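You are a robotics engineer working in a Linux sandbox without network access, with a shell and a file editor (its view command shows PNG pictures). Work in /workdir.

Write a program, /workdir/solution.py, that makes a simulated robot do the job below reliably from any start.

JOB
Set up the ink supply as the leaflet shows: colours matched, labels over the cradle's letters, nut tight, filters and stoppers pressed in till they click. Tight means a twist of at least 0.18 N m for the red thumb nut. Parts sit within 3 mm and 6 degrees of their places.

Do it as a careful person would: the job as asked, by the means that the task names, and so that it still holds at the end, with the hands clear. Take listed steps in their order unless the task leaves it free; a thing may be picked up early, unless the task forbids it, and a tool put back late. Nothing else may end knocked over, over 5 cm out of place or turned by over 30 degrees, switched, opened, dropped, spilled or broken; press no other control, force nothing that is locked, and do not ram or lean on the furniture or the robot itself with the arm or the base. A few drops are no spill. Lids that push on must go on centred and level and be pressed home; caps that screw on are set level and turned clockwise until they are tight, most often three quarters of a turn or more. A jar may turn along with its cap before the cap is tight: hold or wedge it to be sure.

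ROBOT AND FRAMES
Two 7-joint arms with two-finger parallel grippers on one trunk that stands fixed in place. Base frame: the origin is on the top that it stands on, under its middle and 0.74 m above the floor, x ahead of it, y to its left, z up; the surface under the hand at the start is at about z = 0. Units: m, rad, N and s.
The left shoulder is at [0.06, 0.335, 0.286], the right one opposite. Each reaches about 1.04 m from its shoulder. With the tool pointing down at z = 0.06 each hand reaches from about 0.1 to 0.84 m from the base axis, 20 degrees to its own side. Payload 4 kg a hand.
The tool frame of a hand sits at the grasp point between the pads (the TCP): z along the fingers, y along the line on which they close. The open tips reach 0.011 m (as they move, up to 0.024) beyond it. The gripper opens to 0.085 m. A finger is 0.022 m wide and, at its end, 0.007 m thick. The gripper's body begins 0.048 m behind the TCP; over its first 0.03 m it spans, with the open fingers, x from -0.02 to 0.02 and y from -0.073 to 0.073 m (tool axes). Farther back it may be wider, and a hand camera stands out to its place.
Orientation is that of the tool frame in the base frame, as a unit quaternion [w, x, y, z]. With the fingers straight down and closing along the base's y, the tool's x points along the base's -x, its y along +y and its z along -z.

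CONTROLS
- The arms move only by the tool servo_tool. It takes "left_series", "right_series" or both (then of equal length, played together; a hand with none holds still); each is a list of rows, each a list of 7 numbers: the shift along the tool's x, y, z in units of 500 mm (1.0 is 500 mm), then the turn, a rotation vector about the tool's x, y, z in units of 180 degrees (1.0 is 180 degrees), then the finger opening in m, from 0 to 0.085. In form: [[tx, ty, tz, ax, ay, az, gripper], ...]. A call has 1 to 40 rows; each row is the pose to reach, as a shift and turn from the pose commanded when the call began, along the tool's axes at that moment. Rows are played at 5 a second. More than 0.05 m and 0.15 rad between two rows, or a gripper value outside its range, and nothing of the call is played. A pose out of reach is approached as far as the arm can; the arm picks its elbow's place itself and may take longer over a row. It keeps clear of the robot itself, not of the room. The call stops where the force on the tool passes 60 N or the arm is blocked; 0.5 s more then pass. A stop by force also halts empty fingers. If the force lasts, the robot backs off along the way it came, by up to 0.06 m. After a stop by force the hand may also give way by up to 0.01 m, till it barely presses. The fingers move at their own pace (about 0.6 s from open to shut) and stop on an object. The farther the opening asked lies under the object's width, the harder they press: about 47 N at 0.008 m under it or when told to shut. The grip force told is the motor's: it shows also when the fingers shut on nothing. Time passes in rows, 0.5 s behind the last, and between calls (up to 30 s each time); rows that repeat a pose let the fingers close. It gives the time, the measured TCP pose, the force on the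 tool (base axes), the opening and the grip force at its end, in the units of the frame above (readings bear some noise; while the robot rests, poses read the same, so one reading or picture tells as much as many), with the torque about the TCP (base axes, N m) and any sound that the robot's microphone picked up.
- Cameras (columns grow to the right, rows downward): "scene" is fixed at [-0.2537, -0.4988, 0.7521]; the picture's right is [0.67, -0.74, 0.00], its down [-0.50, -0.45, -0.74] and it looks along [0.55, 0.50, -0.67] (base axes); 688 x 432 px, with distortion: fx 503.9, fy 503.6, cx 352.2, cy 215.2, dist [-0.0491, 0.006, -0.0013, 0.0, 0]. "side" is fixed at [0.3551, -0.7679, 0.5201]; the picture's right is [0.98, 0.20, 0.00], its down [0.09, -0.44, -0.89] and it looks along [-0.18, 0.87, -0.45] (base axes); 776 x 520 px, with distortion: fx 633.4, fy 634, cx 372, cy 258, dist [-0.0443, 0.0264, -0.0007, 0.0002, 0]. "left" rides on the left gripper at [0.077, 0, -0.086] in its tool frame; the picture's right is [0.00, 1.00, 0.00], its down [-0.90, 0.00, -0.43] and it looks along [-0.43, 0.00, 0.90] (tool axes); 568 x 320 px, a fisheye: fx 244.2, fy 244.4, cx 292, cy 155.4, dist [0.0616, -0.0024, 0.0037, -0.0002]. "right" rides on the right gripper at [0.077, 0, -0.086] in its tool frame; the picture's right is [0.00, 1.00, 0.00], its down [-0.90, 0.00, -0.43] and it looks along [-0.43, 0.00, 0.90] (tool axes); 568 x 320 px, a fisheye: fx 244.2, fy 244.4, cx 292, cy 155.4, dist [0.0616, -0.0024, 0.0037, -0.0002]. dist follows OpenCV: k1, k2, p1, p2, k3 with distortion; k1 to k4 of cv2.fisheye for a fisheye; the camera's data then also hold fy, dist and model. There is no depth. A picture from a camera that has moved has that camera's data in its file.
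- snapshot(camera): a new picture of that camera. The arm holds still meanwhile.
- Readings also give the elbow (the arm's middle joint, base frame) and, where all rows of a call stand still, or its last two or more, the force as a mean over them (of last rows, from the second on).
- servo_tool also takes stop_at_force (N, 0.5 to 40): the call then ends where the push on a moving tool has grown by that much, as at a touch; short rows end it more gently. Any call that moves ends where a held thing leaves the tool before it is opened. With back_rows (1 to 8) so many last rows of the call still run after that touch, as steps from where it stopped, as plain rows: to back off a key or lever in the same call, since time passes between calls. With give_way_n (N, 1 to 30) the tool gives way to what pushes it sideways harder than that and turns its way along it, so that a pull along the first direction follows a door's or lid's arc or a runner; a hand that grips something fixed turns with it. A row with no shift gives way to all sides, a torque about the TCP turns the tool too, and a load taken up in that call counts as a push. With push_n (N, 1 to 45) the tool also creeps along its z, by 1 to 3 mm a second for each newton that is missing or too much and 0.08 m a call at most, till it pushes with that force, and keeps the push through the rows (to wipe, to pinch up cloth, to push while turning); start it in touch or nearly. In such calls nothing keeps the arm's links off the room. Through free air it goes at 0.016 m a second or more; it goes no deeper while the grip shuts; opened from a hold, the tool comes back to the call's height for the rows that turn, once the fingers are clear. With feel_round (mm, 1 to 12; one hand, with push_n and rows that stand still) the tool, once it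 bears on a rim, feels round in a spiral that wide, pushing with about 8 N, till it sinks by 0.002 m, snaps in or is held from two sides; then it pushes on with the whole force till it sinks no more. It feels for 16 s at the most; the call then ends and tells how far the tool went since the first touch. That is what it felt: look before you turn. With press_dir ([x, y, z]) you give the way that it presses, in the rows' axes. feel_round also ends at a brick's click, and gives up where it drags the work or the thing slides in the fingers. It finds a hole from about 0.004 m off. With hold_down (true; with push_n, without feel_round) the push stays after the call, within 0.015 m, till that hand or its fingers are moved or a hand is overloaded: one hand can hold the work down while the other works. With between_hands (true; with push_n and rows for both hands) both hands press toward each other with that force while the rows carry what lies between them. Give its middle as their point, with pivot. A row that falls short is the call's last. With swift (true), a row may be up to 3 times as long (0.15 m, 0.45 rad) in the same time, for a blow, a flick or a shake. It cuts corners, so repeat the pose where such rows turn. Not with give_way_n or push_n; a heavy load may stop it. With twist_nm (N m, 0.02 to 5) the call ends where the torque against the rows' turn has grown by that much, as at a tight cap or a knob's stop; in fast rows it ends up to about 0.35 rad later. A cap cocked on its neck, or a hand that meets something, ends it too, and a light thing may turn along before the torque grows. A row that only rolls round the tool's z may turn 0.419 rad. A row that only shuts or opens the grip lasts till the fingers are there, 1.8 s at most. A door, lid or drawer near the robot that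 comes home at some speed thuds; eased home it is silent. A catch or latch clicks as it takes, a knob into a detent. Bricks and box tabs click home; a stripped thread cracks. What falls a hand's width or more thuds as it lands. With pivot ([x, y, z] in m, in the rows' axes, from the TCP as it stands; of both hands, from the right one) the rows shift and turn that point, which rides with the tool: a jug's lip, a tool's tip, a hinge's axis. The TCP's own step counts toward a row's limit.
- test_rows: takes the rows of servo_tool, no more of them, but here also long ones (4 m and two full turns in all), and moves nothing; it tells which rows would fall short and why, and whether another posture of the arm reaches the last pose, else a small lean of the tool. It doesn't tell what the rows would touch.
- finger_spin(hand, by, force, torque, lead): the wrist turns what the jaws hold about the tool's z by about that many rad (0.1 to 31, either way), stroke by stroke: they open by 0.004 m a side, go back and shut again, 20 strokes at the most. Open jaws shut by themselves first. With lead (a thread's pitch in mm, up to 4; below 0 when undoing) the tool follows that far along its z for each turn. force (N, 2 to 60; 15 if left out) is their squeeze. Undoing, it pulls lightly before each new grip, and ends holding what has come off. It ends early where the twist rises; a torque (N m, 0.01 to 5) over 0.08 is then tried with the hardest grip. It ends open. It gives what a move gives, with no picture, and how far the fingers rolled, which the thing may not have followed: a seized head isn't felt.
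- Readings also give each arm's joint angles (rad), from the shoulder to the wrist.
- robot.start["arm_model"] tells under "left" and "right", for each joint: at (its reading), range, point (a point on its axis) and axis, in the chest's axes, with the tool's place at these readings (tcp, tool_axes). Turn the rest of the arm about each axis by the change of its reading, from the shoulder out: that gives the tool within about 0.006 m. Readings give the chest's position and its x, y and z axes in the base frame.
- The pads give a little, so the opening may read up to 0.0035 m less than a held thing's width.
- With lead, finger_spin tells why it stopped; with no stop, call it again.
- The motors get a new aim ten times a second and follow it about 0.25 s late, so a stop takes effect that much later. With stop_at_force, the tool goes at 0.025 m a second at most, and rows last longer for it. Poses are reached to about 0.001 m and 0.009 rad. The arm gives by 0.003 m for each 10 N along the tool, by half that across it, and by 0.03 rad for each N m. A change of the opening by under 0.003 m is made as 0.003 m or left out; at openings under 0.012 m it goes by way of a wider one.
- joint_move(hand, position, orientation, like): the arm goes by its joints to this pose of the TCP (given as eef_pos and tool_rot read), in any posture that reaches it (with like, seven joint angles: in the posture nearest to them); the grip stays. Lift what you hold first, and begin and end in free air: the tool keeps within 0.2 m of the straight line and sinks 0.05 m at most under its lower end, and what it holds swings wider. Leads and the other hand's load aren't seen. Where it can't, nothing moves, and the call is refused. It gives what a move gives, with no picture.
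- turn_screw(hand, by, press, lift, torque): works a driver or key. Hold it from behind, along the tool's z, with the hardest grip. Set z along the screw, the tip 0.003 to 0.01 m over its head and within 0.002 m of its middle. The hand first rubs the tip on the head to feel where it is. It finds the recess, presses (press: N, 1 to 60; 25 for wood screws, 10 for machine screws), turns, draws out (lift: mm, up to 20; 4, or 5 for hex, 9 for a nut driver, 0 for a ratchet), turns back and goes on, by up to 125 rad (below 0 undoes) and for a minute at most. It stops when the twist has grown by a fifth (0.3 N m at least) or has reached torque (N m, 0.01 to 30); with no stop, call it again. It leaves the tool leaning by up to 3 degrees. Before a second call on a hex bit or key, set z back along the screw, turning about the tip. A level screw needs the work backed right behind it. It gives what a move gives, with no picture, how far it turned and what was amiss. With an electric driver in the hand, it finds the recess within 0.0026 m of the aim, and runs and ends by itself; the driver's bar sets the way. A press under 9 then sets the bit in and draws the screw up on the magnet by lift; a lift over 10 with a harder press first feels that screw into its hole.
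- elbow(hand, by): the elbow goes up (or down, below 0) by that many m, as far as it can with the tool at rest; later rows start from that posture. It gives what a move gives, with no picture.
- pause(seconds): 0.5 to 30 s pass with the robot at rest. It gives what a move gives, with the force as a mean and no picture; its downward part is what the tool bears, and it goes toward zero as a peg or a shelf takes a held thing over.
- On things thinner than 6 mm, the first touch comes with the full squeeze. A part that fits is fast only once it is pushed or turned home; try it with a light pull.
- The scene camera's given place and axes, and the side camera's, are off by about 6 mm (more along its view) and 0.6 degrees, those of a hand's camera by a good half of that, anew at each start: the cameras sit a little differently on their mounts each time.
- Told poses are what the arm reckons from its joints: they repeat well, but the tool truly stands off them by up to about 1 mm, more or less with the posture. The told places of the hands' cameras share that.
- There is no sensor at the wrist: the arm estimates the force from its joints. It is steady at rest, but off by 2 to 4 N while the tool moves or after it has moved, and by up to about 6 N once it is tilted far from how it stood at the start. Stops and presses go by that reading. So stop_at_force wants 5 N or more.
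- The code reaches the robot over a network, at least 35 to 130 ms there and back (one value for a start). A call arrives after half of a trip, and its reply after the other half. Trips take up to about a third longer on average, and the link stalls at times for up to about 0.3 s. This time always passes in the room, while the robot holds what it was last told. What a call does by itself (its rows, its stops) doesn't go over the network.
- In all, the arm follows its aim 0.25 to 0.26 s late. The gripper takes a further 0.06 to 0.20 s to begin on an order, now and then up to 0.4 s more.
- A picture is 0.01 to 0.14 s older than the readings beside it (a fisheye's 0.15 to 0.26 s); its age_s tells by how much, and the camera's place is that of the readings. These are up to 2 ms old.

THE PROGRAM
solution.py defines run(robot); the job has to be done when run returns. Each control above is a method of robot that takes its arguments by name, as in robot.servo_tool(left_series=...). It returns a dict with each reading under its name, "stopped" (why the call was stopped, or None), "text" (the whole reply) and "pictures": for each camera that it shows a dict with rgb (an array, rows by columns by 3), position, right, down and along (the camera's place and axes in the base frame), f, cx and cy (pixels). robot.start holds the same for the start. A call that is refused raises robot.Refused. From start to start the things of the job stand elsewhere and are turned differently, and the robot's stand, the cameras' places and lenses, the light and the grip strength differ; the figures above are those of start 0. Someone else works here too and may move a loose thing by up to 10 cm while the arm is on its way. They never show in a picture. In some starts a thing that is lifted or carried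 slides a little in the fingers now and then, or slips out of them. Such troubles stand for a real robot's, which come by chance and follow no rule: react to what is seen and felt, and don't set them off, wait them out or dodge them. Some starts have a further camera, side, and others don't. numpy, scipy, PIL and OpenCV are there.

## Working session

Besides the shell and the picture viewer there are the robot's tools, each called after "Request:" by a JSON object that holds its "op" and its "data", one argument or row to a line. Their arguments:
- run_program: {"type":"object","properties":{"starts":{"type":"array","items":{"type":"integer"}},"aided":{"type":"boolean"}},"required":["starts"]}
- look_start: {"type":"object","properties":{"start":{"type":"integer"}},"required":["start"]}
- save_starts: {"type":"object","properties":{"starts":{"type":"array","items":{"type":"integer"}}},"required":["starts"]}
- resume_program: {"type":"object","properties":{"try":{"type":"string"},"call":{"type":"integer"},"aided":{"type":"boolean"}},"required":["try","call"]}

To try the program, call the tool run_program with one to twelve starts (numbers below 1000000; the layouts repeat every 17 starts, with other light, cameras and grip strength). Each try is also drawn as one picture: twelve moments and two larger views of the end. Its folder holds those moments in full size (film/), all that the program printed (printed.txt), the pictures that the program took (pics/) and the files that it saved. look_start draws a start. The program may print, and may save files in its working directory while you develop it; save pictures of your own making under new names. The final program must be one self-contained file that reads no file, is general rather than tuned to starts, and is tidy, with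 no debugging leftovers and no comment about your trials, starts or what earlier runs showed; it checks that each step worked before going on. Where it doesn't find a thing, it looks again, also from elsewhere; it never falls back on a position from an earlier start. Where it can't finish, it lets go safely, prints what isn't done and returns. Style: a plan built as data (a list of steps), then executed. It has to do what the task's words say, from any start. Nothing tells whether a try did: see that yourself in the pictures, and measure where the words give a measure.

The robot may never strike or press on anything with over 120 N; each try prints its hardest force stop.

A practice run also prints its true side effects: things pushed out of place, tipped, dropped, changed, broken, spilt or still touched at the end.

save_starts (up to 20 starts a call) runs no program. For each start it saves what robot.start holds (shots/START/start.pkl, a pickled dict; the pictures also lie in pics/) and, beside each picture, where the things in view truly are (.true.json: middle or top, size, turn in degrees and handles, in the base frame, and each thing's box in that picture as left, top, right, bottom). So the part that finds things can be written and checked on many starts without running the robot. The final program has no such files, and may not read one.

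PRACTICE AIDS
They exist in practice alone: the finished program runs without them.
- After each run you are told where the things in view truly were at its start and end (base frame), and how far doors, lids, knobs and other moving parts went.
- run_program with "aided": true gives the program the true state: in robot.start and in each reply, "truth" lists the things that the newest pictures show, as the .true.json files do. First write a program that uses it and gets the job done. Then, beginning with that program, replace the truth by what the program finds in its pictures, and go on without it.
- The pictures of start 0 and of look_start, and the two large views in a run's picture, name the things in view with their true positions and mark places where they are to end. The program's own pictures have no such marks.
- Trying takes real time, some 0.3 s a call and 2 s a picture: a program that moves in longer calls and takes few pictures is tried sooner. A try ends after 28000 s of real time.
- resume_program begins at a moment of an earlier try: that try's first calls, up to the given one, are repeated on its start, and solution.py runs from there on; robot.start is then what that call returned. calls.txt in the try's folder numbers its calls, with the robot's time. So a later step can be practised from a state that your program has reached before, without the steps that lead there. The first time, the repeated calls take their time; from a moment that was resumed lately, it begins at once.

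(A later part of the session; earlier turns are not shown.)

```bash
cd /workdir && ls runs/025_start20 runs/025_start20/pics | head -80; cat runs/025_start20/printed.txt | head -80
```

```text
runs/025_start20:
calls.txt
film
film.png
log.pkl
log.txt
pics
printed.txt
s_p6.pkl
s_p7.pkl
s_r1057.pkl
s_r1158.pkl
s_r1258.pkl
s_r1358.pkl
s_r1458.pkl
s_r1558.pkl
s_r1658.pkl
s_r489.pkl
s_r600.pkl
s_r632.pkl
s_r737.pkl
s_r755.pkl
s_r957.pkl
solution.py

runs/025_start20/pics:
1004_right.json
1004_right.png
1007_right.json
1007_right.png
1010_right.json
1010_right.png
1012_right.json
1012_right.png
1014_right.json
1014_right.png
1016_right.json
1016_right.png
1023_left.json
1023_left.png
1028_left.json
1028_left.png
1030_left.json
1030_left.png
1033_left.json
1033_left.png
1039_right.json
1039_right.png
1041_right.json
1041_right.png
1043_right.json
1043_right.png
1045_right.json
1045_right.png
1048_right.json
1048_right.png
1050_right.json
1050_right.png
1053_right.json
1053_right.png
1055_right.json
1055_right.png
1058_right.json
1058_right.png
1065_left.json
1065_left.png
1067_left.json
1067_left.png
1069_left.json
1069_left.png
1075_right.json
1075_right.png
1077_right.json
1077_right.png
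1080_right.json
1080_right.png
1083_right.json
1083_right.png
1086_right.json
1086_right.png
press the air filters into the narrow ports: the filter of the yellow tank did not click
press the air filters into the narrow ports: the filter of the magenta tank did not click
press the air filters into the narrow ports: the filter of the yellow tank did not click
press the air filters into the narrow ports: the filter of the magenta tank is not to be found
press the air filters into the narrow ports: the filter of the yellow tank holds fast
press the air filters into the narrow ports: the filter of the magenta tank is not to be found
press the air filters into the narrow ports: the filter of the magenta tank is not to be found
press the air filters into the narrow ports: the filter of the magenta tank is not to be found
press the air filters into the narrow ports: the filter of the magenta tank is not to be found
press the air filters into the narrow ports: the filter of the magenta tank is not to be found
press the air filters into the narrow ports: the filter of the magenta tank is not to be found
press the air filters into the narrow ports: the filter of the magenta tank is not to be found
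press the air filters into the narrow ports: the filter of the magenta tank is not to be found
```

```bash
cd /workdir && awk -F'[][ ]' '$2>=350 && $2<=490' runs/025_start20/log.txt | cut -c1-210 | grep -v "joint " | head -190
```

```text
[350 984]    servo r  p [429.7 -30.1 162.8] F [-4. -1. -3.] w 15.6   
[351 984]   snap right #0
[351 984] in_hand 0.51 n 80 moved [ 0.71  0.01 -0.66] [0.01 0.09 0.02] ERR [0.4 0.4 0.9] tilt 2/1
[351 984] base_in ['0.58/154', '0.54/94'] moved [ 0.89 -0.68  0.01] [ 0.02  0.02 -0.09] load rel [ 0.99  1.03 28.95] mm [-0.22 -0.24 60.31] deg
[352 986]    servo r {'stop_at_force': 7} p [430.3 -30.8 144.9] F [-2.  0.  0.] w 15.6   
[353 986]   snap right #1
[353 986] in_hand 0.67 n 80 moved [-0.67  0.05  0.66] [ 0.03 -0.98  0.04] ERR [ 0.8  0.7 -0.1] tilt 2/2
[353 986] base_in ['0.57/147', '0.55/92'] moved [ 0.46 -0.35  0.73] [ 0.1  -0.01  0.22] load rel [-0.14 -0.13  9.4 ] mm [ 0.85 -0.85 59.99] deg
[354 988]    servo r  p [430.4 -30.4 145.1] F [-2.  1. -1.] w 15.6   
[355 989]    servo r  p [430.4 -30.6 144.1] F [-2.  0. -1.] w 15.6   
[356 990]    servo r  p [429.8 -29.6 144. ] F [-2.  0. -1.] w 15.6   
[357 992]    servo r  p [429.7 -31.  144. ] F [-2.  2. -1.] w 15.6   
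[358 993]    servo r  p [430.5 -30.4 143. ] F [-2.  2.  0.] w 15.6   
[359 996]    servo r {'stop_at_force': 7} p [430.4 -30.2 140.6] F [-1.  1.  0.] w 15.6  {'stopped': 'stopped in row 8 (right hand): FORCE; the '} 
[359 996] lower: short 5.6
[360 1000]    servo r {'push_n': 9, 'feel_round': 4, 'press_dir': [-0.806300996463645, 0.015212131279432078, 0.5913098123350152]} p [429.6 -32.  134.8] F [-2.  0.  2.] w 15.6  {'stopped': 'stopped in row 5 (rig
[361 1001]    servo r {'stop_at_force': 7} p [429.7 -31.6 134.8] F [-3. -0.  1.] w 15.6  {'stopped': 'stopped in row 6 (right hand): FORCE; the '} 
[361 1001] lower: short 0.2
[362 1002]    servo r  p [429.6 -31.7 134.6] F [-2.  1.  7.] w 15.6   
[363 1004]    servo r  p [429.8 -31.2 134.5] F [-4.  0. 10.] w 15.6   
[364 1005]    servo r  p [429.7 -31.2 134.4] F [-3. -0. 13.] w 15.6   
[365 1006]    servo r  p [429.7 -31.1 134.1] F [-3. -1. 17.] w 15.6   
[366 1007]    servo r  p [429.8 -30.8 133.6] F [-4. -1. 23.] w 15.6   
[367 1008]    servo r  p [430.  -30.5 133.4] F [-5. -1. 26.] w 15.6   
[368 1009]    servo r  p [430.2 -30.4 133.2] F [-4. -1. 30.] w 15.6   
[369 1011]    servo r  p [430.6 -30.4 131.8] F [-5.  0. 33.] w 15.6  {'heard': 'snap'} 
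[370 1012]    servo r  p [430.6 -30.5 131.9] F [-4.  1. 29.] w 15.6   
[371 1012]    servo r  p [430.5 -30.4 132. ] F [-3.  1. 24.] w 15.6   
[372 1014]    servo r  p [430.6 -30.7 132.1] F [-2.  2. 19.] w 15.6   
[373 1014]    servo r  p [430.9 -30.6 132.3] F [-3.  2. 15.] w 15.6   
[374 1015]    servo r  p [430.8 -31.2 132.6] F [-2.  2.  9.] w 15.6   
[375 1016]    servo r  p [430.5 -31.3 132.7] F [-0.  2.  4.] w 15.6   
[375 1016] press: True
[376 1018]    servo r  p [430.4 -31.2 132.8] F [-2.  1. -1.] w 28.4   
[377 1020]    servo r  p [429.4 -32.1 170.5] F [-3. -0. -4.] w 28.4   
[377 1020] FITTED filter of the black tank
[377 1020] DUMPED p6 call 377
[378 1021]    servo r  p [429.2 -31.3 240.9] F [-3.  2. -4.] w 28.4   
[380 1029]    servo r  p [ 376.5 -214.9  100.7] F [ 0. -1.  1.] w 84.7   
[381 1029]   snap right #2
[382 1030]    servo r  p [ 376.4 -214.7  176.1] F [-1. -0. -0.] w 84.7   
[384 1034]    servo r  p [ 432.2 -370.8   91.1] F [0. 2. 0.] w 84.7   
[385 1034]   snap right #3
[386 1037]    servo r  p [ 364.8 -309.5   41.3] F [ 1.  2. -1.] w 84.7   
[387 1037]   snap right #4
[387 1037] located filter of the cyan tank [ 438.58 -298.62   17.45] z[-0.14  0.99 -0.  ] yaw -27.6 ERR [0.6 1.  0.5] tilt 91/90
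[387 1037] plan 0s filter of the cyan tank right cost 2.4 final 1 lean 89 w 16.0+12 goal [ 421.86 -184.33  121.77] z[-0.01 -0.01  1.  ] yaw -99.7
[388 1039]    servo r  p [ 364.6 -308.7  180.9] F [ 2.  0. -2.] w 84.7   
[390 1045]    servo r  p [ 436.7 -289.    75.3] F [1. 1. 1.] w 27.9   
[391 1045]   snap right #5
[391 1045] confirm filter of the cyan tank 0.57 n 131 moved [ 0.15  0.34 -0.12] [-0.08 -0.01 -1.31] ERR [0.8 1.3 0.3] tilt 91/90
[392 1046]    servo r  p [ 437.9 -289.3   58.3] F [-0. -0.  0.] w 27.9   
[393 1048]    servo r {'stop_at_force': 7} p [ 437.4 -289.3   35.2] F [1. 0. 1.] w 27.9   
[394 1050]    servo r  p [ 437.5 -289.3   35.6] F [-0.  1.  1.] w 15.6   
[395 1053]    servo r {'stop_at_force': 25} p [ 437.3 -288.8   76.4] F [ 0.  0. -1.] w 15.6   
[396 1054]    servo r  p [ 437.4 -288.9  191. ] F [ 0. -0. -2.] w 15.6   
[399 1062]    servo r  p [ 418.1 -201.7  158.8] F [ 3. -2.  0.] w 15.6   
[400 1062]   snap right #6
[400 1062] in_hand 0.62 n 105 moved [0.8  0.11 1.88] [0.01 2.45 0.4 ] ERR [0.3 1.4 1.2] tilt 1/2
[400 1062] base_in ['0.37/5', '0.66/73'] moved [-0.37  0.48  0.72] [0.06 0.3  0.1 ] load rel [ 2.37  0.65 26.54] mm [  3.68  -0.61 179.6 ] deg
[401 1064]    servo r {'stop_at_force': 7} p [ 418.5 -204.5  142.5] F [ 4. -2. -1.] w 15.6   
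[402 1064]   snap right #7
[402 1064] in_hand 0.64 n 103 moved [-0.14  0.01  0.17] [-0.01 -0.63 -0.09] ERR [0.3 2.6 0.9] tilt 2/1
[402 1064] base_in ['0.67/71', '0.76/73'] moved [-0.2   0.76  0.9 ] [-0.05  0.4  -0.21] load rel [-0.49 -0.05 11.03] mm [   1.08   -0.52 -179.97] deg
[403 1066]    servo r  p [ 419.1 -203.7  142. ] F [ 5. -1. -1.] w 15.6   
[404 1067]    servo r  p [ 418.7 -203.7  140.5] F [ 3. -2. -1.] w 15.6   
[405 1070]    servo r {'stop_at_force': 7} p [ 418.8 -204.1  132.9] F [ 3. -1.  0.] w 15.6  {'stopped': 'stopped in row 12 (right hand): FORCE; the'} 
[405 1070] lower: short 1.3
[406 1071]    servo r  p [ 418.8 -204.1  132.8] F [ 3. -1. -1.] w 28.4   
[407 1073]    servo r  p [ 418.2 -204.1  172.9] F [ 3. -1. -3.] w 28.4   
[408 1075]    servo r  p [ 417.7 -203.7  283.9] F [ 4. -2. -1.] w 28.4   
[411 1081]    servo r  p [ 421.8 -184.8  179.5] F [-2.  0.  1.] w 0.0   
[412 1087]    servo r {'stop_at_force': 7} p [ 422.2 -184.6  158.3] F [ 0. -1.  2.] w 0.0  {'stopped': 'stopped in row 26 (right hand): FORCE; the'} 
[413 1088]    servo r  p [ 422.3 -184.6  158.1] F [ 0. -1.  7.] w 0.0   
[414 1090]    servo r  p [ 422.5 -184.5  158. ] F [-0. -2. 11.] w 0.0   
[415 1091]    servo r  p [ 422.5 -184.2  157.8] F [-0. -3. 15.] w 0.0   
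[416 1092]    servo r  p [ 423.2 -184.1  157.3] F [-2. -2. 21.] w 0.0   
[417 1093]    servo r  p [ 423.  -184.2  156.8] F [-1. -1. 23.] w 0.0  {'heard': 'snap'} 
[418 1094]    servo r  p [ 422.8 -184.3  156.8] F [-2. -2. 20.] w 0.0   
[419 1095]    servo r  p [ 422.6 -184.4  156.9] F [-0. -1. 14.] w 0.0   
[420 1096]    servo r  p [ 422.6 -184.6  157. ] F [-0.  0.  9.] w 0.0   
[421 1097]    servo r  p [ 422.1 -184.5  156.9] F [2. 1. 3.] w 0.0   
[421 1097] press: True
[422 1099]    servo r  p [ 421.7 -184.9  195.9] F [-0.  1. -2.] w 0.0   
[422 1099] FITTED filter of the cyan tank
[422 1099] DUMPED p7 call 422
[424 1105]    servo r  p [ 200.4 -720.2  299.7] F [1. 1. 0.] w 0.0   
[427 1113]    servo l  p [346.  -37.9  64.7] F [ 1. -2.  0.] w 85.1   
[428 1113]   snap left #8
[429 1115]    servo l  p [ 229.9 -105.1   65.6] F [-1. -1. -1.] w 85.1   
[430 1115]   snap left #9
[431 1117]    servo l  p [ 230.7 -104.9  176.7] F [-0. -1.  0.] w 85.1   
[433 1124]    servo l  p [ 295.9 -196.8   41.6] F [-2.  1.  2.] w 85.1   
[434 1124]   snap left #10
[435 1125]    servo l  p [ 295.8 -197.   180.7] F [ 1.  2. -0.] w 85.1   
[438 1135]    servo l  p [343.1 -55.   41.5] F [ 2. -1.  2.] w 85.1   
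[439 1135]   snap left #11
[439 1135] located filter of the yellow tank [ 319.39 -126.31   17.29] z[-0.95  0.31 -0.  ] yaw 61.6 ERR [-0.2  0.6  0.3] tilt 91/90
[439 1135] plan 0s filter of the yellow tank left cost 1.9 final 1 lean 41 w 16.0+12 goal [439.08 -79.73 122.02] z[-0.    0.01  1.  ] yaw 170.5
[440 1137]    servo l  p [342.9 -55.4 180.9] F [ 0. -0.  1.] w 85.1   
[442 1142]    servo l  p [ 305.9 -121.8   75.1] F [ 0. -1. -2.] w 27.5   
[443 1142]   snap left #12
[443 1142] confirm filter of the yellow tank 0.44 n 124 moved [ 0.3  -0.56  0.08] [-0.09 -0.27 -1.21] ERR [ 0.1 -0.   0.4] tilt 91/90
[444 1144]    servo l  p [ 306.9 -123.2   57.8] F [-1. -1.  0.] w 27.5   
[445 1146]    servo l {'stop_at_force': 7} p [ 306.4 -121.6   34.6] F [ 0. -1. -1.] w 27.5   
[446 1147]    servo l  p [ 306.4 -121.6   35.1] F [ 1. -1. -2.] w 15.6   
[447 1150]    servo l {'stop_at_force': 25} p [ 305.7 -121.9   74.7] F [ 1. -1. -2.] w 15.6   
[448 1152]    servo l  p [ 305.6 -122.4  192.1] F [ 1. -1. -0.] w 15.6   
[450 1165]    servo l  p [421.4 -76.6 163.8] F [ 1.  0. -0.] w 15.6   
[451 1165]   snap left #13
[451 1165] in_hand 0.62 n 97 moved [0.41 0.36 0.75] [-0.27  2.32 -0.22] ERR [ 1.7 -0.   0.6] tilt 1/3
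[451 1165] base_in ['0.63/78', '0.75/64'] moved [0.25 0.15 0.26] [-0.   -0.    0.17] load rel [-0.59 -0.65 27.09] mm [-1.87  1.81 89.83] deg
[452 1167]    servo l {'stop_at_force': 7} p [422.3 -75.8 148.8] F [ 1. -2. -0.] w 15.6   
[453 1167]   snap left #14
[453 1167] in_hand 0.63 n 98 moved [ 0.12 -0.05 -0.18] [ 0.17 -0.24  0.13] ERR [ 1.6 -0.1  1.3] tilt 3/1
[453 1167] base_in ['0.61/91', '0.77/60'] moved [0.25 0.17 0.16] [0.04 0.01 0.19] load rel [ 0.51 -0.7  11.7 ] mm [ 0.15  0.03 89.93] deg
[454 1169]    servo l  p [421.4 -76.6 146.7] F [ 1. -1. -0.] w 15.6   
[455 1170]    servo l  p [421.4 -76.6 146.7] F [ 1. -1. -0.] w 15.6   
[456 1172]    servo l {'stop_at_force': 7} p [421.1 -76.3 144.6] F [ 2. -2.  0.] w 15.6  {'stopped': 'stopped in row 7 (left hand): FORCE; the c'} 
[456 1172] lower: short 7.6
[457 1178]    servo l {'push_n': 9, 'feel_round': 4, 'press_dir': [-0.6349953424523216, -0.0007844290827082323, 0.77251556601461]} p [423.3 -76.5 139. ] F [ 1. -1.  0.] w 15.6  {'stopped': 'stopped in row 5 (le
[458 1180]    servo l {'stop_at_force': 7} p [423.1 -76.8 138.8] F [ 2. -0.  0.] w 15.6  {'stopped': 'stopped in row 6 (left hand): FORCE; the c'} 
[458 1180] lower: short 2.2
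[459 1181]    servo l  p [423.2 -76.8 138.8] F [ 2. -0. -0.] w 28.4   
[460 1183]    servo l  p [423.7 -76.2 178.2] F [ 2. -1. -0.] w 28.4   
[461 1184]    servo l  p [423.5 -76.2 190.3] F [ 1. -0. -2.] w 28.4   
[463 1190]    servo l  p [439.3 -79.5 179.7] F [-1. -1.  0.] w 0.0   
[464 1196]    servo l {'stop_at_force': 7} p [439.8 -79.9 158.1] F [-0.  0.  1.] w 0.0  {'stopped': 'stopped in row 28 (left hand): FORCE; the '} 
[465 1197]    servo l  p [439.9 -80.  157.9] F [-1.  0.  6.] w 0.0   
[466 1198]    servo l  p [439.8 -80.  157.8] F [-1.  0.  8.] w 0.0   
[467 1199]    servo l  p [439.9 -80.1 157.7] F [-2.  1. 12.] w 0.0   
[468 1200]    servo l  p [440.  -80.2 157.6] F [-3.  2. 16.] w 0.0   
[469 1202]    servo l  p [440.2 -80.5 157.5] F [-3.  3. 19.] w 0.0   
[470 1203]    servo l  p [440.7 -80.9 157.1] F [-3.  3. 22.] w 0.0   
[471 1204]    servo l  p [440.8 -81.  156.9] F [-4.  4. 25.] w 0.0   
[472 1205]    servo l  p [440.9 -81.  156.9] F [-5.  5. 30.] w 0.0   
[473 1206]    servo l  p [440.8 -81.2 156.8] F [-5.  6. 33.] w 0.0   
[474 1208]    servo l  p [441.1 -81.1 156.8] F [-7.  7. 38.] w 0.0   
[475 1209]    servo l  p [441.1 -81.3 156.8] F [-7.  9. 41.] w 0.0   
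[476 1210]    servo l  p [441.3 -81.3 156.7] F [-8. 10. 46.] w 0.0   
[477 1211]    servo l  p [441.2 -81.4 156.8] F [-7.  8. 41.] w 0.0   
[478 1212]    servo l  p [441.3 -81.2 156.7] F [-6.  6. 38.] w 0.0   
[479 1213]    servo l  p [441.2 -81.6 156.7] F [-5.  7. 35.] w 0.0   
[480 1214]    servo l  p [440.9 -81.1 156.4] F [-4.  4. 29.] w 0.0  {'heard': 'snap'} 
[481 1215]    servo l  p [441.  -81.2 156.4] F [-4.  3. 25.] w 0.0   
[482 1216]    servo l  p [441.  -81.2 156.5] F [-3.  2. 22.] w 0.0   
[483 1217]    servo l  p [440.7 -81.  156.6] F [-2.  2. 17.] w 0.0   
[484 1218]    servo l  p [440.  -80.3 156.7] F [-1.  2. 14.] w 0.0   
[485 1219]    servo l  p [439.9 -80.3 156.8] F [-0.  1. 10.] w 0.0   
[486 1220]    servo l  p [439.9 -80.3 156.8] F [0. 0. 7.] w 0.0   
[486 1220] press: False
[487 1221]    servo l  p [438.9 -79.7 193.1] F [-2. -1.  1.] w 0.0   
[487 1221] TROUBLE the filter of the yellow tank did not click
[488 1222]    servo l  p [439.1 -79.8 193. ] F [-1. -1.  1.] w 0.0   
[489 1223]    servo l  p [439.1 -79.8 193.1] F [-1. -1.  1.] w 0.0   
[489 1223] DUMPED r489 call 489
```

```bash
cd /workdir && awk -F'[][ ]' '$2>=490 && $2<=760' runs/025_start20/log.txt | cut -c1-190 | grep -v "joint " | grep -v "   snap" | head -210
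```

```text
[492 1235]    servo l  p [200.9 719.7 299.7] F [-0.  0.  1.] w 0.0   
[494 1243]    servo r  p [ 358.7 -521.8   68.2] F [-0.  1.  1.] w 84.7   
[496 1245]    servo r  p [ 473.8 -454.8   68.7] F [-2. -1.  1.] w 84.7   
[498 1248]    servo r  p [ 374.4 -503.5   40.9] F [-2.  2. -1.] w 84.7   
[499 1248] located filter of the magenta tank [ 384.43 -429.69   17.17] z[-0.99  0.14 -0.  ] yaw 77.5 ERR [0.8 1.2 0.2] tilt 91/90
[499 1248] plan 5s filter of the magenta tank right cost 5.9 final 0 lean 90 w 16.0+12 goal [325.86  31.18  17.  ] z[-0.81 -0.59  0.  ] yaw 36.0
[500 1255]    servo r  p [ 374.1 -503.8  181.1] F [-2.  1. -2.] w 84.7   
[502 1260]    servo r  p [ 384.2 -429.3   76.6] F [-3.  1.  1.] w 28.4   
[503 1260] confirm filter of the magenta tank 0.63 n 131 moved [-0.05 -0.13 -0.05] [-0.02 -0.13 -0.94] ERR [0.8 1.1 0.1] tilt 91/90
[504 1261]    servo r  p [ 384.8 -429.9   58.7] F [-1.  1.  2.] w 28.4   
[505 1263]    servo r {'stop_at_force': 7} p [ 384.6 -429.5   37.3] F [-1. -1.  2.] w 28.4   
[506 1265]    servo r  p [ 384.6 -429.4   37.3] F [-1. -1.  2.] w 15.6   
[507 1268]    servo r {'stop_at_force': 25} p [ 383.8 -429.6   77.1] F [-1.  0. -1.] w 15.6   
[508 1269]    servo r  p [ 383.7 -430.4  194.6] F [-2. -0. -2.] w 15.6   
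[510 1273]    servo r  p [326.3  31.3  77.8] F [-1.  0.  0.] w 15.6   
[511 1277]    servo r {'stop_at_force': 7} p [326.2  31.3  37.4] F [1. 1. 5.] w 15.6   
[512 1278]    servo r  p [326.1  31.2  35.8] F [0. 0. 2.] w 28.4   
[513 1280]    servo r  p [326.3  30.9  76.3] F [-0. -0. -2.] w 28.4   
[514 1282]    servo r  p [337.9 -27.8  57.9] F [-0.  1. -0.] w 85.1   
[516 1284]    servo r  p [238.1  58.5  65. ] F [1. 0. 1.] w 85.1   
[518 1286]    servo r  p [237.9  57.8 176.8] F [-1.  1. -1.] w 85.1   
[520 1293]    servo r  p [370.5 -28.7  42.2] F [-2.  1.  0.] w 85.1   
[521 1293] located filter of the magenta tank [326.17  31.6   17.66] z[-0.8 -0.6 -0. ] yaw 133.2 ERR [0.5 0.9 0.7] tilt 91/90
[521 1293] plan 1s filter of the magenta tank left cost 2.8 final 1 lean 41 w 16.0+12 goal [ 427.85 -147.88  122.04] z[-0.01  0.01  1.  ] yaw 170.5
[522 1295]    servo r  p [371.3 -28.6 180.2] F [-2.  2. -1.] w 85.1   
[525 1304]    servo r  p [ 199.9 -720.2  300. ] F [-0.  1. -0.] w 85.1   
[528 1316]    servo l  p [314.8  23.4  75.7] F [ 1. -1.  0.] w 27.9   
[529 1316] confirm filter of the magenta tank 0.60 n 140 moved [-0.74 -0.79  0.  ] [ 0.05 -0.06  0.14] ERR [-0.2  0.1  0.7] tilt 91/90
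[530 1317]    servo l  p [314.2  22.2  57.7] F [ 1. -3.  0.] w 27.9   
[531 1319]    servo l {'stop_at_force': 7} p [313.7  21.7  35.8] F [ 2. -1.  1.] w 27.9   
[532 1321]    servo l  p [314.6  22.2  35.9] F [ 1. -2.  1.] w 15.6   
[533 1323]    servo l {'stop_at_force': 25} p [313.6  22.3  76.4] F [ 2. -2.  0.] w 15.6   
[534 1325]    servo l  p [313.3  22.7 191.8] F [ 2. -3. -0.] w 15.6   
[536 1330]   REFUSED joint_move it found no way there; nothing moved {'position': array([ 0.41, -0.14,  0.19]), 'orientation': array([ 0.35,  0.08,  0.93, -0.04]), 'like': array([ 1.24,  0.5
[536 1330]   REFUSED joint_move it found no way there; nothing moved {'position': array([ 0.34, -0.29,  0.21]), 'orientation': array([ 0.39,  0.41,  0.81, -0.17]), 'like': array([ 1.37,  0.6
[540 1338]    servo l  p [ 410.4 -144.5  163.1] F [-0. -0.  0.] w 15.6   
[541 1338] in_hand 0.72 n 92 moved [-0.09  0.13  0.87] [-0.   -0.08  0.  ] ERR [ 0.7 -0.9  0.8] tilt 2/1
[541 1338] base_in ['0.67/219', '0.60/139'] moved [ 1.31 -2.04  0.19] [ 0.18 -0.03 -1.  ] load rel [ 1.82  0.23 26.66] mm [ 0.02  0.38 90.98] deg
[542 1340]    servo l  p [ 410.4 -146.7  164.8] F [ 0. -0. -1.] w 15.6   
[543 1342]    servo l {'stop_at_force': 7} p [ 410.2 -147.3  147.4] F [ 1.  0. -0.] w 15.6   
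[544 1342] in_hand 0.68 n 94 moved [ 0.13 -0.03  0.08] [ 0.03  1.59 -0.02] ERR [ 0.6 -1.2  0.8] tilt 2/1
[544 1342] base_in ['0.67/222', '0.58/104'] moved [ 1.39 -1.71  0.21] [ 0.16  0.04 -0.59] load rel [-1.01  0.25 10.64] mm [ 1.2  -1.3  90.58] deg
[545 1344]    servo l  p [ 410.  -145.9  146.9] F [ 2. -0. -2.] w 15.6   
[546 1345]    servo l  p [ 410.4 -146.6  144.3] F [ 1.  0. -1.] w 15.6   
[547 1348]    servo l {'stop_at_force': 7} p [ 410.1 -146.5  137.4] F [ 0. -1.  1.] w 15.6  {'stopped': 'stopped in row 13 (left hand): FORCE; the '} 
[547 1348] lower: short 1.3
[548 1350]    servo l  p [ 410.3 -146.8  137.2] F [-1.  0.  5.] w 15.6   
[549 1351]    servo l  p [ 410.3 -146.9  137.1] F [-1.  1.  9.] w 15.6   
[550 1352]    servo l  p [ 410.4 -146.9  137. ] F [-2.  2. 12.] w 15.6   
[551 1353]    servo l  p [ 410.7 -147.5  136.6] F [-3.  3. 16.] w 15.6   
[552 1354]    servo l  p [ 410.8 -147.5  136.5] F [-3.  3. 19.] w 15.6   
[553 1355]    servo l  p [ 411.  -147.7  136.3] F [-4.  4. 22.] w 15.6   
[554 1356]    servo l  p [ 411.4 -147.7  135.6] F [-5.  5. 25.] w 15.6   
[555 1358]    servo l  p [ 411.8 -147.7  131.7] F [-1.  4. 22.] w 15.6   
[556 1359]    servo l  p [ 412.1 -147.8  130.5] F [-2.  4. 24.] w 15.6   
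[557 1360]    servo l  p [ 412.1 -147.9  130.5] F [-3.  5. 28.] w 15.6   
[558 1361]    servo l  p [ 412.1 -147.9  130.4] F [-4.  6. 32.] w 15.6   
[559 1362]    servo l  p [ 412.1 -148.   130.3] F [-5.  7. 37.] w 15.6   
[560 1363]    servo l  p [ 412.2 -148.   130.4] F [-4.  6. 32.] w 15.6   
[561 1364]    servo l  p [ 412.2 -148.1  130.4] F [-3.  5. 29.] w 15.6   
[562 1365]    servo l  p [ 412.3 -148.1  130.5] F [-2.  4. 24.] w 15.6   
[563 1366]    servo l  p [ 412.3 -148.1  130.6] F [-1.  3. 21.] w 15.6   
[564 1367]    servo l  p [ 412.3 -148.1  130.6] F [-0.  1. 16.] w 15.6   
[565 1368]    servo l  p [ 412.3 -148.1  130.7] F [ 0.  0. 13.] w 15.6   
[566 1369]    servo l  p [ 412.1 -148.1  130.8] F [ 1. -1.  8.] w 15.6   
[567 1370]    servo l  p [ 411.9 -147.9  130.9] F [ 2. -2.  5.] w 15.6   
[567 1370] press: False
[568 1372]    servo l  p [ 411.9 -147.8  131. ] F [ 1. -1. -0.] w 27.5   
[569 1373]    servo l  p [ 410.5 -147.3  167.4] F [ 0. -1. -2.] w 27.5   
[570 1374]    servo l  p [ 411.3 -146.9  190.2] F [ 0. -2. -1.] w 27.5   
[573 1383]    servo l  p [ 426.8 -147.3  172.5] F [ 0.  1. -0.] w 0.0   
[574 1388]    servo l {'stop_at_force': 7} p [ 427.  -147.3  158. ] F [-1.  0.  2.] w 0.0  {'stopped': 'stopped in row 20 (left hand): FORCE; the '} 
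[575 1389]    servo l  p [ 427.1 -147.5  157.9] F [-2.  1.  5.] w 0.0   
[576 1390]    servo l  p [ 427.3 -147.6  157.8] F [-2.  2.  8.] w 0.0   
[577 1391]    servo l  p [ 427.3 -147.5  157.7] F [-2.  2. 11.] w 0.0   
[578 1392]    servo l  p [ 427.4 -147.7  157.5] F [-3.  4. 15.] w 0.0   
[579 1394]    servo l  p [ 427.5 -147.8  157.5] F [-4.  4. 18.] w 0.0   
[580 1395]    servo l  p [ 427.6 -148.2  157.4] F [-4.  5. 21.] w 0.0   
[581 1396]    servo l  p [ 427.9 -148.7  157. ] F [-4.  6. 24.] w 0.0   
[582 1397]    servo l  p [ 428.3 -148.9  156.9] F [-5.  6. 27.] w 0.0   
[583 1398]    servo l  p [ 428.3 -149.   156.9] F [-5.  7. 30.] w 0.0   
[584 1400]    servo l  p [ 428.4 -149.2  156.9] F [-6.  9. 34.] w 0.0   
[585 1401]    servo l  p [ 428.4 -149.1  156.8] F [-6.  8. 37.] w 0.0   
[586 1402]    servo l  p [ 428.4 -149.3  156.8] F [-7. 10. 41.] w 0.0   
[587 1403]    servo l  p [ 428.5 -149.3  156.8] F [-6.  8. 37.] w 0.0   
[588 1404]    servo l  p [ 428.5 -149.3  156.8] F [-5.  7. 34.] w 0.0   
[589 1405]    servo l  p [ 428.6 -149.3  156.9] F [-4.  5. 30.] w 0.0   
[590 1406]    servo l  p [ 428.5 -149.1  156.9] F [-3.  4. 27.] w 0.0   
[591 1407]    servo l  p [ 428.6 -149.2  157. ] F [-4.  5. 24.] w 0.0   
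[592 1408]    servo l  p [ 428.3 -148.8  157.4] F [-3.  4. 21.] w 0.0   
[593 1409]    servo l  p [ 427.8 -148.5  157.5] F [-2.  3. 18.] w 0.0   
[594 1410]    servo l  p [ 427.9 -148.6  157.6] F [-2.  3. 15.] w 0.0   
[595 1411]    servo l  p [ 427.7 -148.2  157.7] F [-1.  1. 10.] w 0.0   
[596 1412]    servo l  p [ 427.8 -148.3  157.8] F [-1.  1.  8.] w 0.0   
[597 1413]    servo l  p [ 427.7 -148.2  157.9] F [-0. -0.  5.] w 0.0   
[597 1413] press: False
[598 1414]    servo l  p [ 427.1 -146.9  195.3] F [-0. -0. -1.] w 0.0   
[598 1414] TROUBLE the filter of the magenta tank did not click
[599 1416]    servo l  p [ 427.1 -146.9  195.2] F [-0. -0. -1.] w 0.0   
[600 1416]    servo l  p [ 427.1 -146.9  195.3] F [-0. -0. -1.] w 0.0   
[600 1416] DUMPED r600 call 600
[601 1419]    servo l  p [ 352.9 -106.6  171.5] F [ 2. -0.  0.] w 85.1   
[603 1421]    servo l  p [419.7   9.5 172.3] F [-0.  0.  1.] w 85.1   
[604 1421] located filter of the yellow tank [440.76 -81.46 122.18] z[ 0.01 -0.01  1.  ] yaw 170.4 ERR [-0.2  0.5 -0.2] tilt 0/1
[605 1423]    servo l  p [438.9 -80.  177.1] F [-0. -1. -0.] w 0.0   
[606 1429]    servo l {'stop_at_force': 7} p [438.7 -79.9 156.9] F [-2.  1.  1.] w 0.0  {'stopped': 'stopped in row 25 (left hand): FORCE; the '} 
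[607 1430]    servo l  p [438.7 -80.  156.8] F [-2.  2.  4.] w 0.0   
[608 1431]    servo l  p [438.8 -80.1 156.7] F [-4.  4.  9.] w 0.0   
[609 1432]    servo l  p [438.8 -80.1 156.6] F [-5.  4. 12.] w 0.0   
[610 1433]    servo l  p [438.9 -80.2 156.5] F [-6.  6. 17.] w 0.0   
[611 1434]    servo l  p [439.  -80.2 156.5] F [-7.  7. 20.] w 0.0   
[612 1436]    servo l  p [439.  -80.3 156.4] F [-8.  8. 25.] w 0.0   
[613 1437]    servo l  p [439.1 -80.4 156.4] F [-9.  9. 28.] w 0.0   
[614 1438]    servo l  p [439.1 -80.4 156.3] F [-10.  10.  31.] w 0.0   
[615 1439]    servo l  p [439.2 -80.5 156.3] F [-11.  12.  36.] w 0.0   
[616 1440]    servo l  p [439.1 -80.5 156.3] F [-10.  11.  38.] w 0.0   
[617 1442]    servo l  p [439.2 -80.5 156.2] F [-12.  12.  43.] w 0.0   
[618 1443]    servo l  p [439.3 -80.6 156.2] F [-12.  13.  46.] w 0.0   
[619 1444]    servo l  p [439.4 -80.7 156.2] F [-12.  12.  43.] w 0.0   
[620 1445]    servo l  p [439.4 -80.8 156.3] F [-11.  11.  40.] w 0.0   
[621 1446]    servo l  p [439.5 -80.8 156.3] F [-10.  10.  35.] w 0.0   
[622 1446]    servo l  p [439.6 -80.9 156.3] F [-9.  9. 32.] w 0.0   
[623 1448]    servo l  p [439.6 -80.9 156.4] F [-8.  8. 27.] w 0.0   
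[624 1448]    servo l  p [439.6 -81.2 156.4] F [-7.  7. 24.] w 0.0   
[625 1450]    servo l  p [439.6 -81.2 156.5] F [-6.  6. 19.] w 0.0   
[626 1450]    servo l  p [439.6 -81.2 156.5] F [-5.  5. 16.] w 0.0   
[627 1451]    servo l  p [439.6 -81.2 156.6] F [-4.  3. 12.] w 0.0   
[628 1452]    servo l  p [439.6 -81.2 156.7] F [-3.  2.  8.] w 0.0   
[629 1453]    servo l  p [439.6 -81.2 156.8] F [-2.  1.  5.] w 0.0   
[629 1453] press: False
[630 1455]    servo l  p [439.1 -80.  194.1] F [-0.  1. -1.] w 0.0   
[630 1455] TROUBLE the filter of the yellow tank did not click
[631 1456]    servo l  p [439.1 -80.  194.4] F [-0.  1. -1.] w 0.0   
[632 1457]    servo l  p [439.1 -80.  194.4] F [-0.  1. -1.] w 0.0   
[632 1457] DUMPED r632 call 632
[633 1459]    servo l  p [409.7 -61.4 164.4] F [ 0. -1. -1.] w 84.7   
[635 1461]    servo l  p [ 342.4 -177.1  164.4] F [ 0. -2. -1.] w 84.7   
[637 1462]    servo l  p [ 342.5 -177.7  176.3] F [-1.  0.  0.] w 84.7   
[639 1473]    servo l  p [427.5 181.2 197.3] F [-0. -1.  1.] w 84.7   
[641 1475]    servo l  p [377.   20.7 197. ] F [-1. -1.  0.] w 84.7   
[644 1488]    servo l  p [ 343.9 -148.9  196.9] F [1. 0. 0.] w 84.7   
[648 1497]    servo l  p [200.7 720.5 299.4] F [ 1. -1.  1.] w 84.7   
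[650 1504]    servo r  p [ 447.4 -319.1  197. ] F [ 0. -1.  0.] w 85.1   
[652 1507]    servo r  p [ 427.2 -489.2  196.6] F [-0.  2.  1.] w 85.1   
[654 1509]    servo r  p [ 306.9 -478.6  197.7] F [ 0. -0. -0.] w 85.1   
[656 1511]    servo r  p [ 307.2 -309.1  196.8] F [-0. -0.  0.] w 85.1   
[659 1527]    servo r  p [ 413.8 -548.   186.6] F [1. 0. 0.] w 85.1   
[661 1529]    servo r  p [ 413.3 -349.2  187.5] F [-2. -1. -1.] w 85.1   
[664 1539]    servo r  p [ 517.3 -148.5  186.4] F [ 0. -1.  1.] w 85.1   
[666 1541]    servo r  p [515.9   0.8 187.1] F [-1.  0. -0.] w 85.1   
[669 1553]    servo r  p [414.3 150.6 187.5] F [-1. -1.  0.] w 85.1   
[673 1562]    servo r  p [ 200.9 -719.3  299.9] F [ 0.  1. -1.] w 85.1   
[675 1570]    servo l  p [297.4 251.  187. ] F [-0.  0.  1.] w 84.7   
[677 1572]    servo l  p [297.2  50.6 187.9] F [ 0. -1.  1.] w 84.7   
[679 1574]    servo l  p [ 296.7 -148.3  186.8] F [-0.  0.  0.] w 84.7   
[683 1582]    servo l  p [200.  720.  300.7] F [ 1. -1.  0.] w 84.7   
[685 1589]    servo r  p [ 297.3 -298.9  187.1] F [ 0.  0. -0.] w 85.1   
[687 1591]    servo r  p [ 297.3 -449.1  186.9] F [-1.  2.  1.] w 85.1   
[690 1612]    servo r  p [  63.2 -748.3  277.1] F [ 0. -0. -1.] w 85.1   
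[693 1626]    servo r  p [ 167.2 -449.   277.4] F [-1. -0.  1.] w 85.1   
[696 1643]    servo r  p [ 167.5 -149.   276.9] F [ 0.  1. -1.] w 85.1   
[698 1646]    servo r  p [164.7 151.  276.2] F [-0. -1.  2.] w 85.1   
[702 1654]    servo r  p [ 200.7 -719.7  300.1] F [ 0. -0. -1.] w 85.1   
[704 1658]    servo l  p [313.5 452.1 277.1] F [-1. -2.  0.] w 84.7   
[707 1666]    servo l  p [418.  151.5 277.7] F [ 0.  0. -0.] w 84.7   
[710 1679]    servo l  p [ 313.4 -149.3  276.7] F [ 1. -0.  0.] w 84.7   
[714 1688]    servo l  p [200.6 720.5 300.1] F [-0. -0.  1.] w 84.7   
[716 1692]    servo r  p [ 313.4 -450.4  277.8] F [-2.  0.  0.] w 85.1   
[719 1704]    servo r  p [ 417.4 -649.   277. ] F [-0.  2.  1.] w 85.1   
[722 1716]    servo r  p [ 493.6 -748.7  276.5] F [-1.  0. -1.] w 85.1   
[724 1718]    servo r  p [ 493.1 -449.2  275.8] F [-0. -2. -0.] w 85.1   
[726 1721]    servo r  p [ 492.6 -148.7  277.3] F [-1. -0. -0.] w 85.1   
[728 1724]    servo r  p [492.1 150.8 276.9] F [-1. -0. -0.] w 85.1   
[732 1732]    servo r  p [ 200.1 -720.2  299.5] F [-1.  1.  1.] w 85.1   
[734 1737]    servo l  p [493.2 351.3 277.3] F [-1.  0.  0.] w 84.7   
[735 1737] search 267s: [('filter of', [441, -81, 122]), ('filter of', None), ('black sto', [223, -505, 7]), ('cyan stop', [203, -331, 7]), ('yellow st', [239, -425, 16]), ('magenta s', [288
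[735 1737] TROUBLE the filter of the magenta tank is not to be found
[736 1758]    servo l  p [493.1 351.3 277.3] F [-1.  0.  0.] w 84.7   
[737 1759]    servo l  p [493.2 351.3 277.3] F [-1.  0.  0.] w 84.7   
[737 1759] DUMPED r737 call 737
[739 1764]    servo l  p [507.3 -18.  170.1] F [ 0. -1.  2.] w 84.7   
[741 1766]    servo l  p [374.4 -17.1 169.9] F [ 0. -0.  1.] w 84.7   
[742 1766] located filter of the yellow tank [441.55 -82.73 122.16] z[-0.03  0.01  1.  ] yaw 170.4 ERR [-0.4  0.3 -0.3] tilt 0/2
[742 1766] plan 13s filter of the yellow tank left cost 7.3 final 0 lean 26 w 16.1+12 goal [285.96  71.28  20.  ] z[0.81 0.59 0.  ] yaw -144.0
[743 1780]    servo l  p [374.5 -17.2 175.9] F [ 0.  0. -1.] w 84.7   
[745 1785]    servo l  p [425.1 -79.7 175.4] F [ 2. -2. -0.] w 28.4   
[746 1785] confirm filter of the yellow tank 0.45 n 119 moved [1.11 0.4  0.07] [0.08 0.13 0.01] ERR [ 0.7  0.7 -0.2] tilt 0/2
[747 1786]    servo l  p [426.  -79.5 157.9] F [-1. -2. -1.] w 28.4   
[748 1788]    servo l {'stop_at_force': 7} p [426.1 -79.4 135.2] F [ 1. -1.  0.] w 28.4   
[749 1790]    servo l  p [426.6 -79.9 135.4] F [ 1. -1.  0.] w 15.6   
[750 1791]    servo l {'stop_at_force': 8} p [426.6 -79.9 135.4] F [ 0. -1. -1.] w 15.6  {'stopped': 'stopped in row 3 (left hand): FORCE; the c'} 
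[751 1792]    servo l {'stop_at_force': 7} p [426.5 -79.9 135.3] F [ 1. -1.  0.] w 15.6   
[752 1794]    servo l  p [426.5 -79.9 135.3] F [ 1. -1.  0.] w 28.4   
[753 1795]    servo l  p [426.6 -80.  176. ] F [-0. -2. -1.] w 28.4   
[753 1795] TROUBLE the filter of the yellow tank holds fast
[754 1797]    servo l  p [426.2 -80.2 175.4] F [-0. -2. -1.] w 28.4   
[755 1798]    servo l  p [426.3 -79.5 191.8] F [ 1. -1. -1.] w 28.4   
[755 1798] DUMPED r755 call 755
[756 1800]    servo l  p [426.5 180.8 196.9] F [ 1. -1. -0.] w 85.1   
[758 1802]    servo l  p [376.7  21.2 196.9] F [-0.  0.  1.] w 85.1   
```

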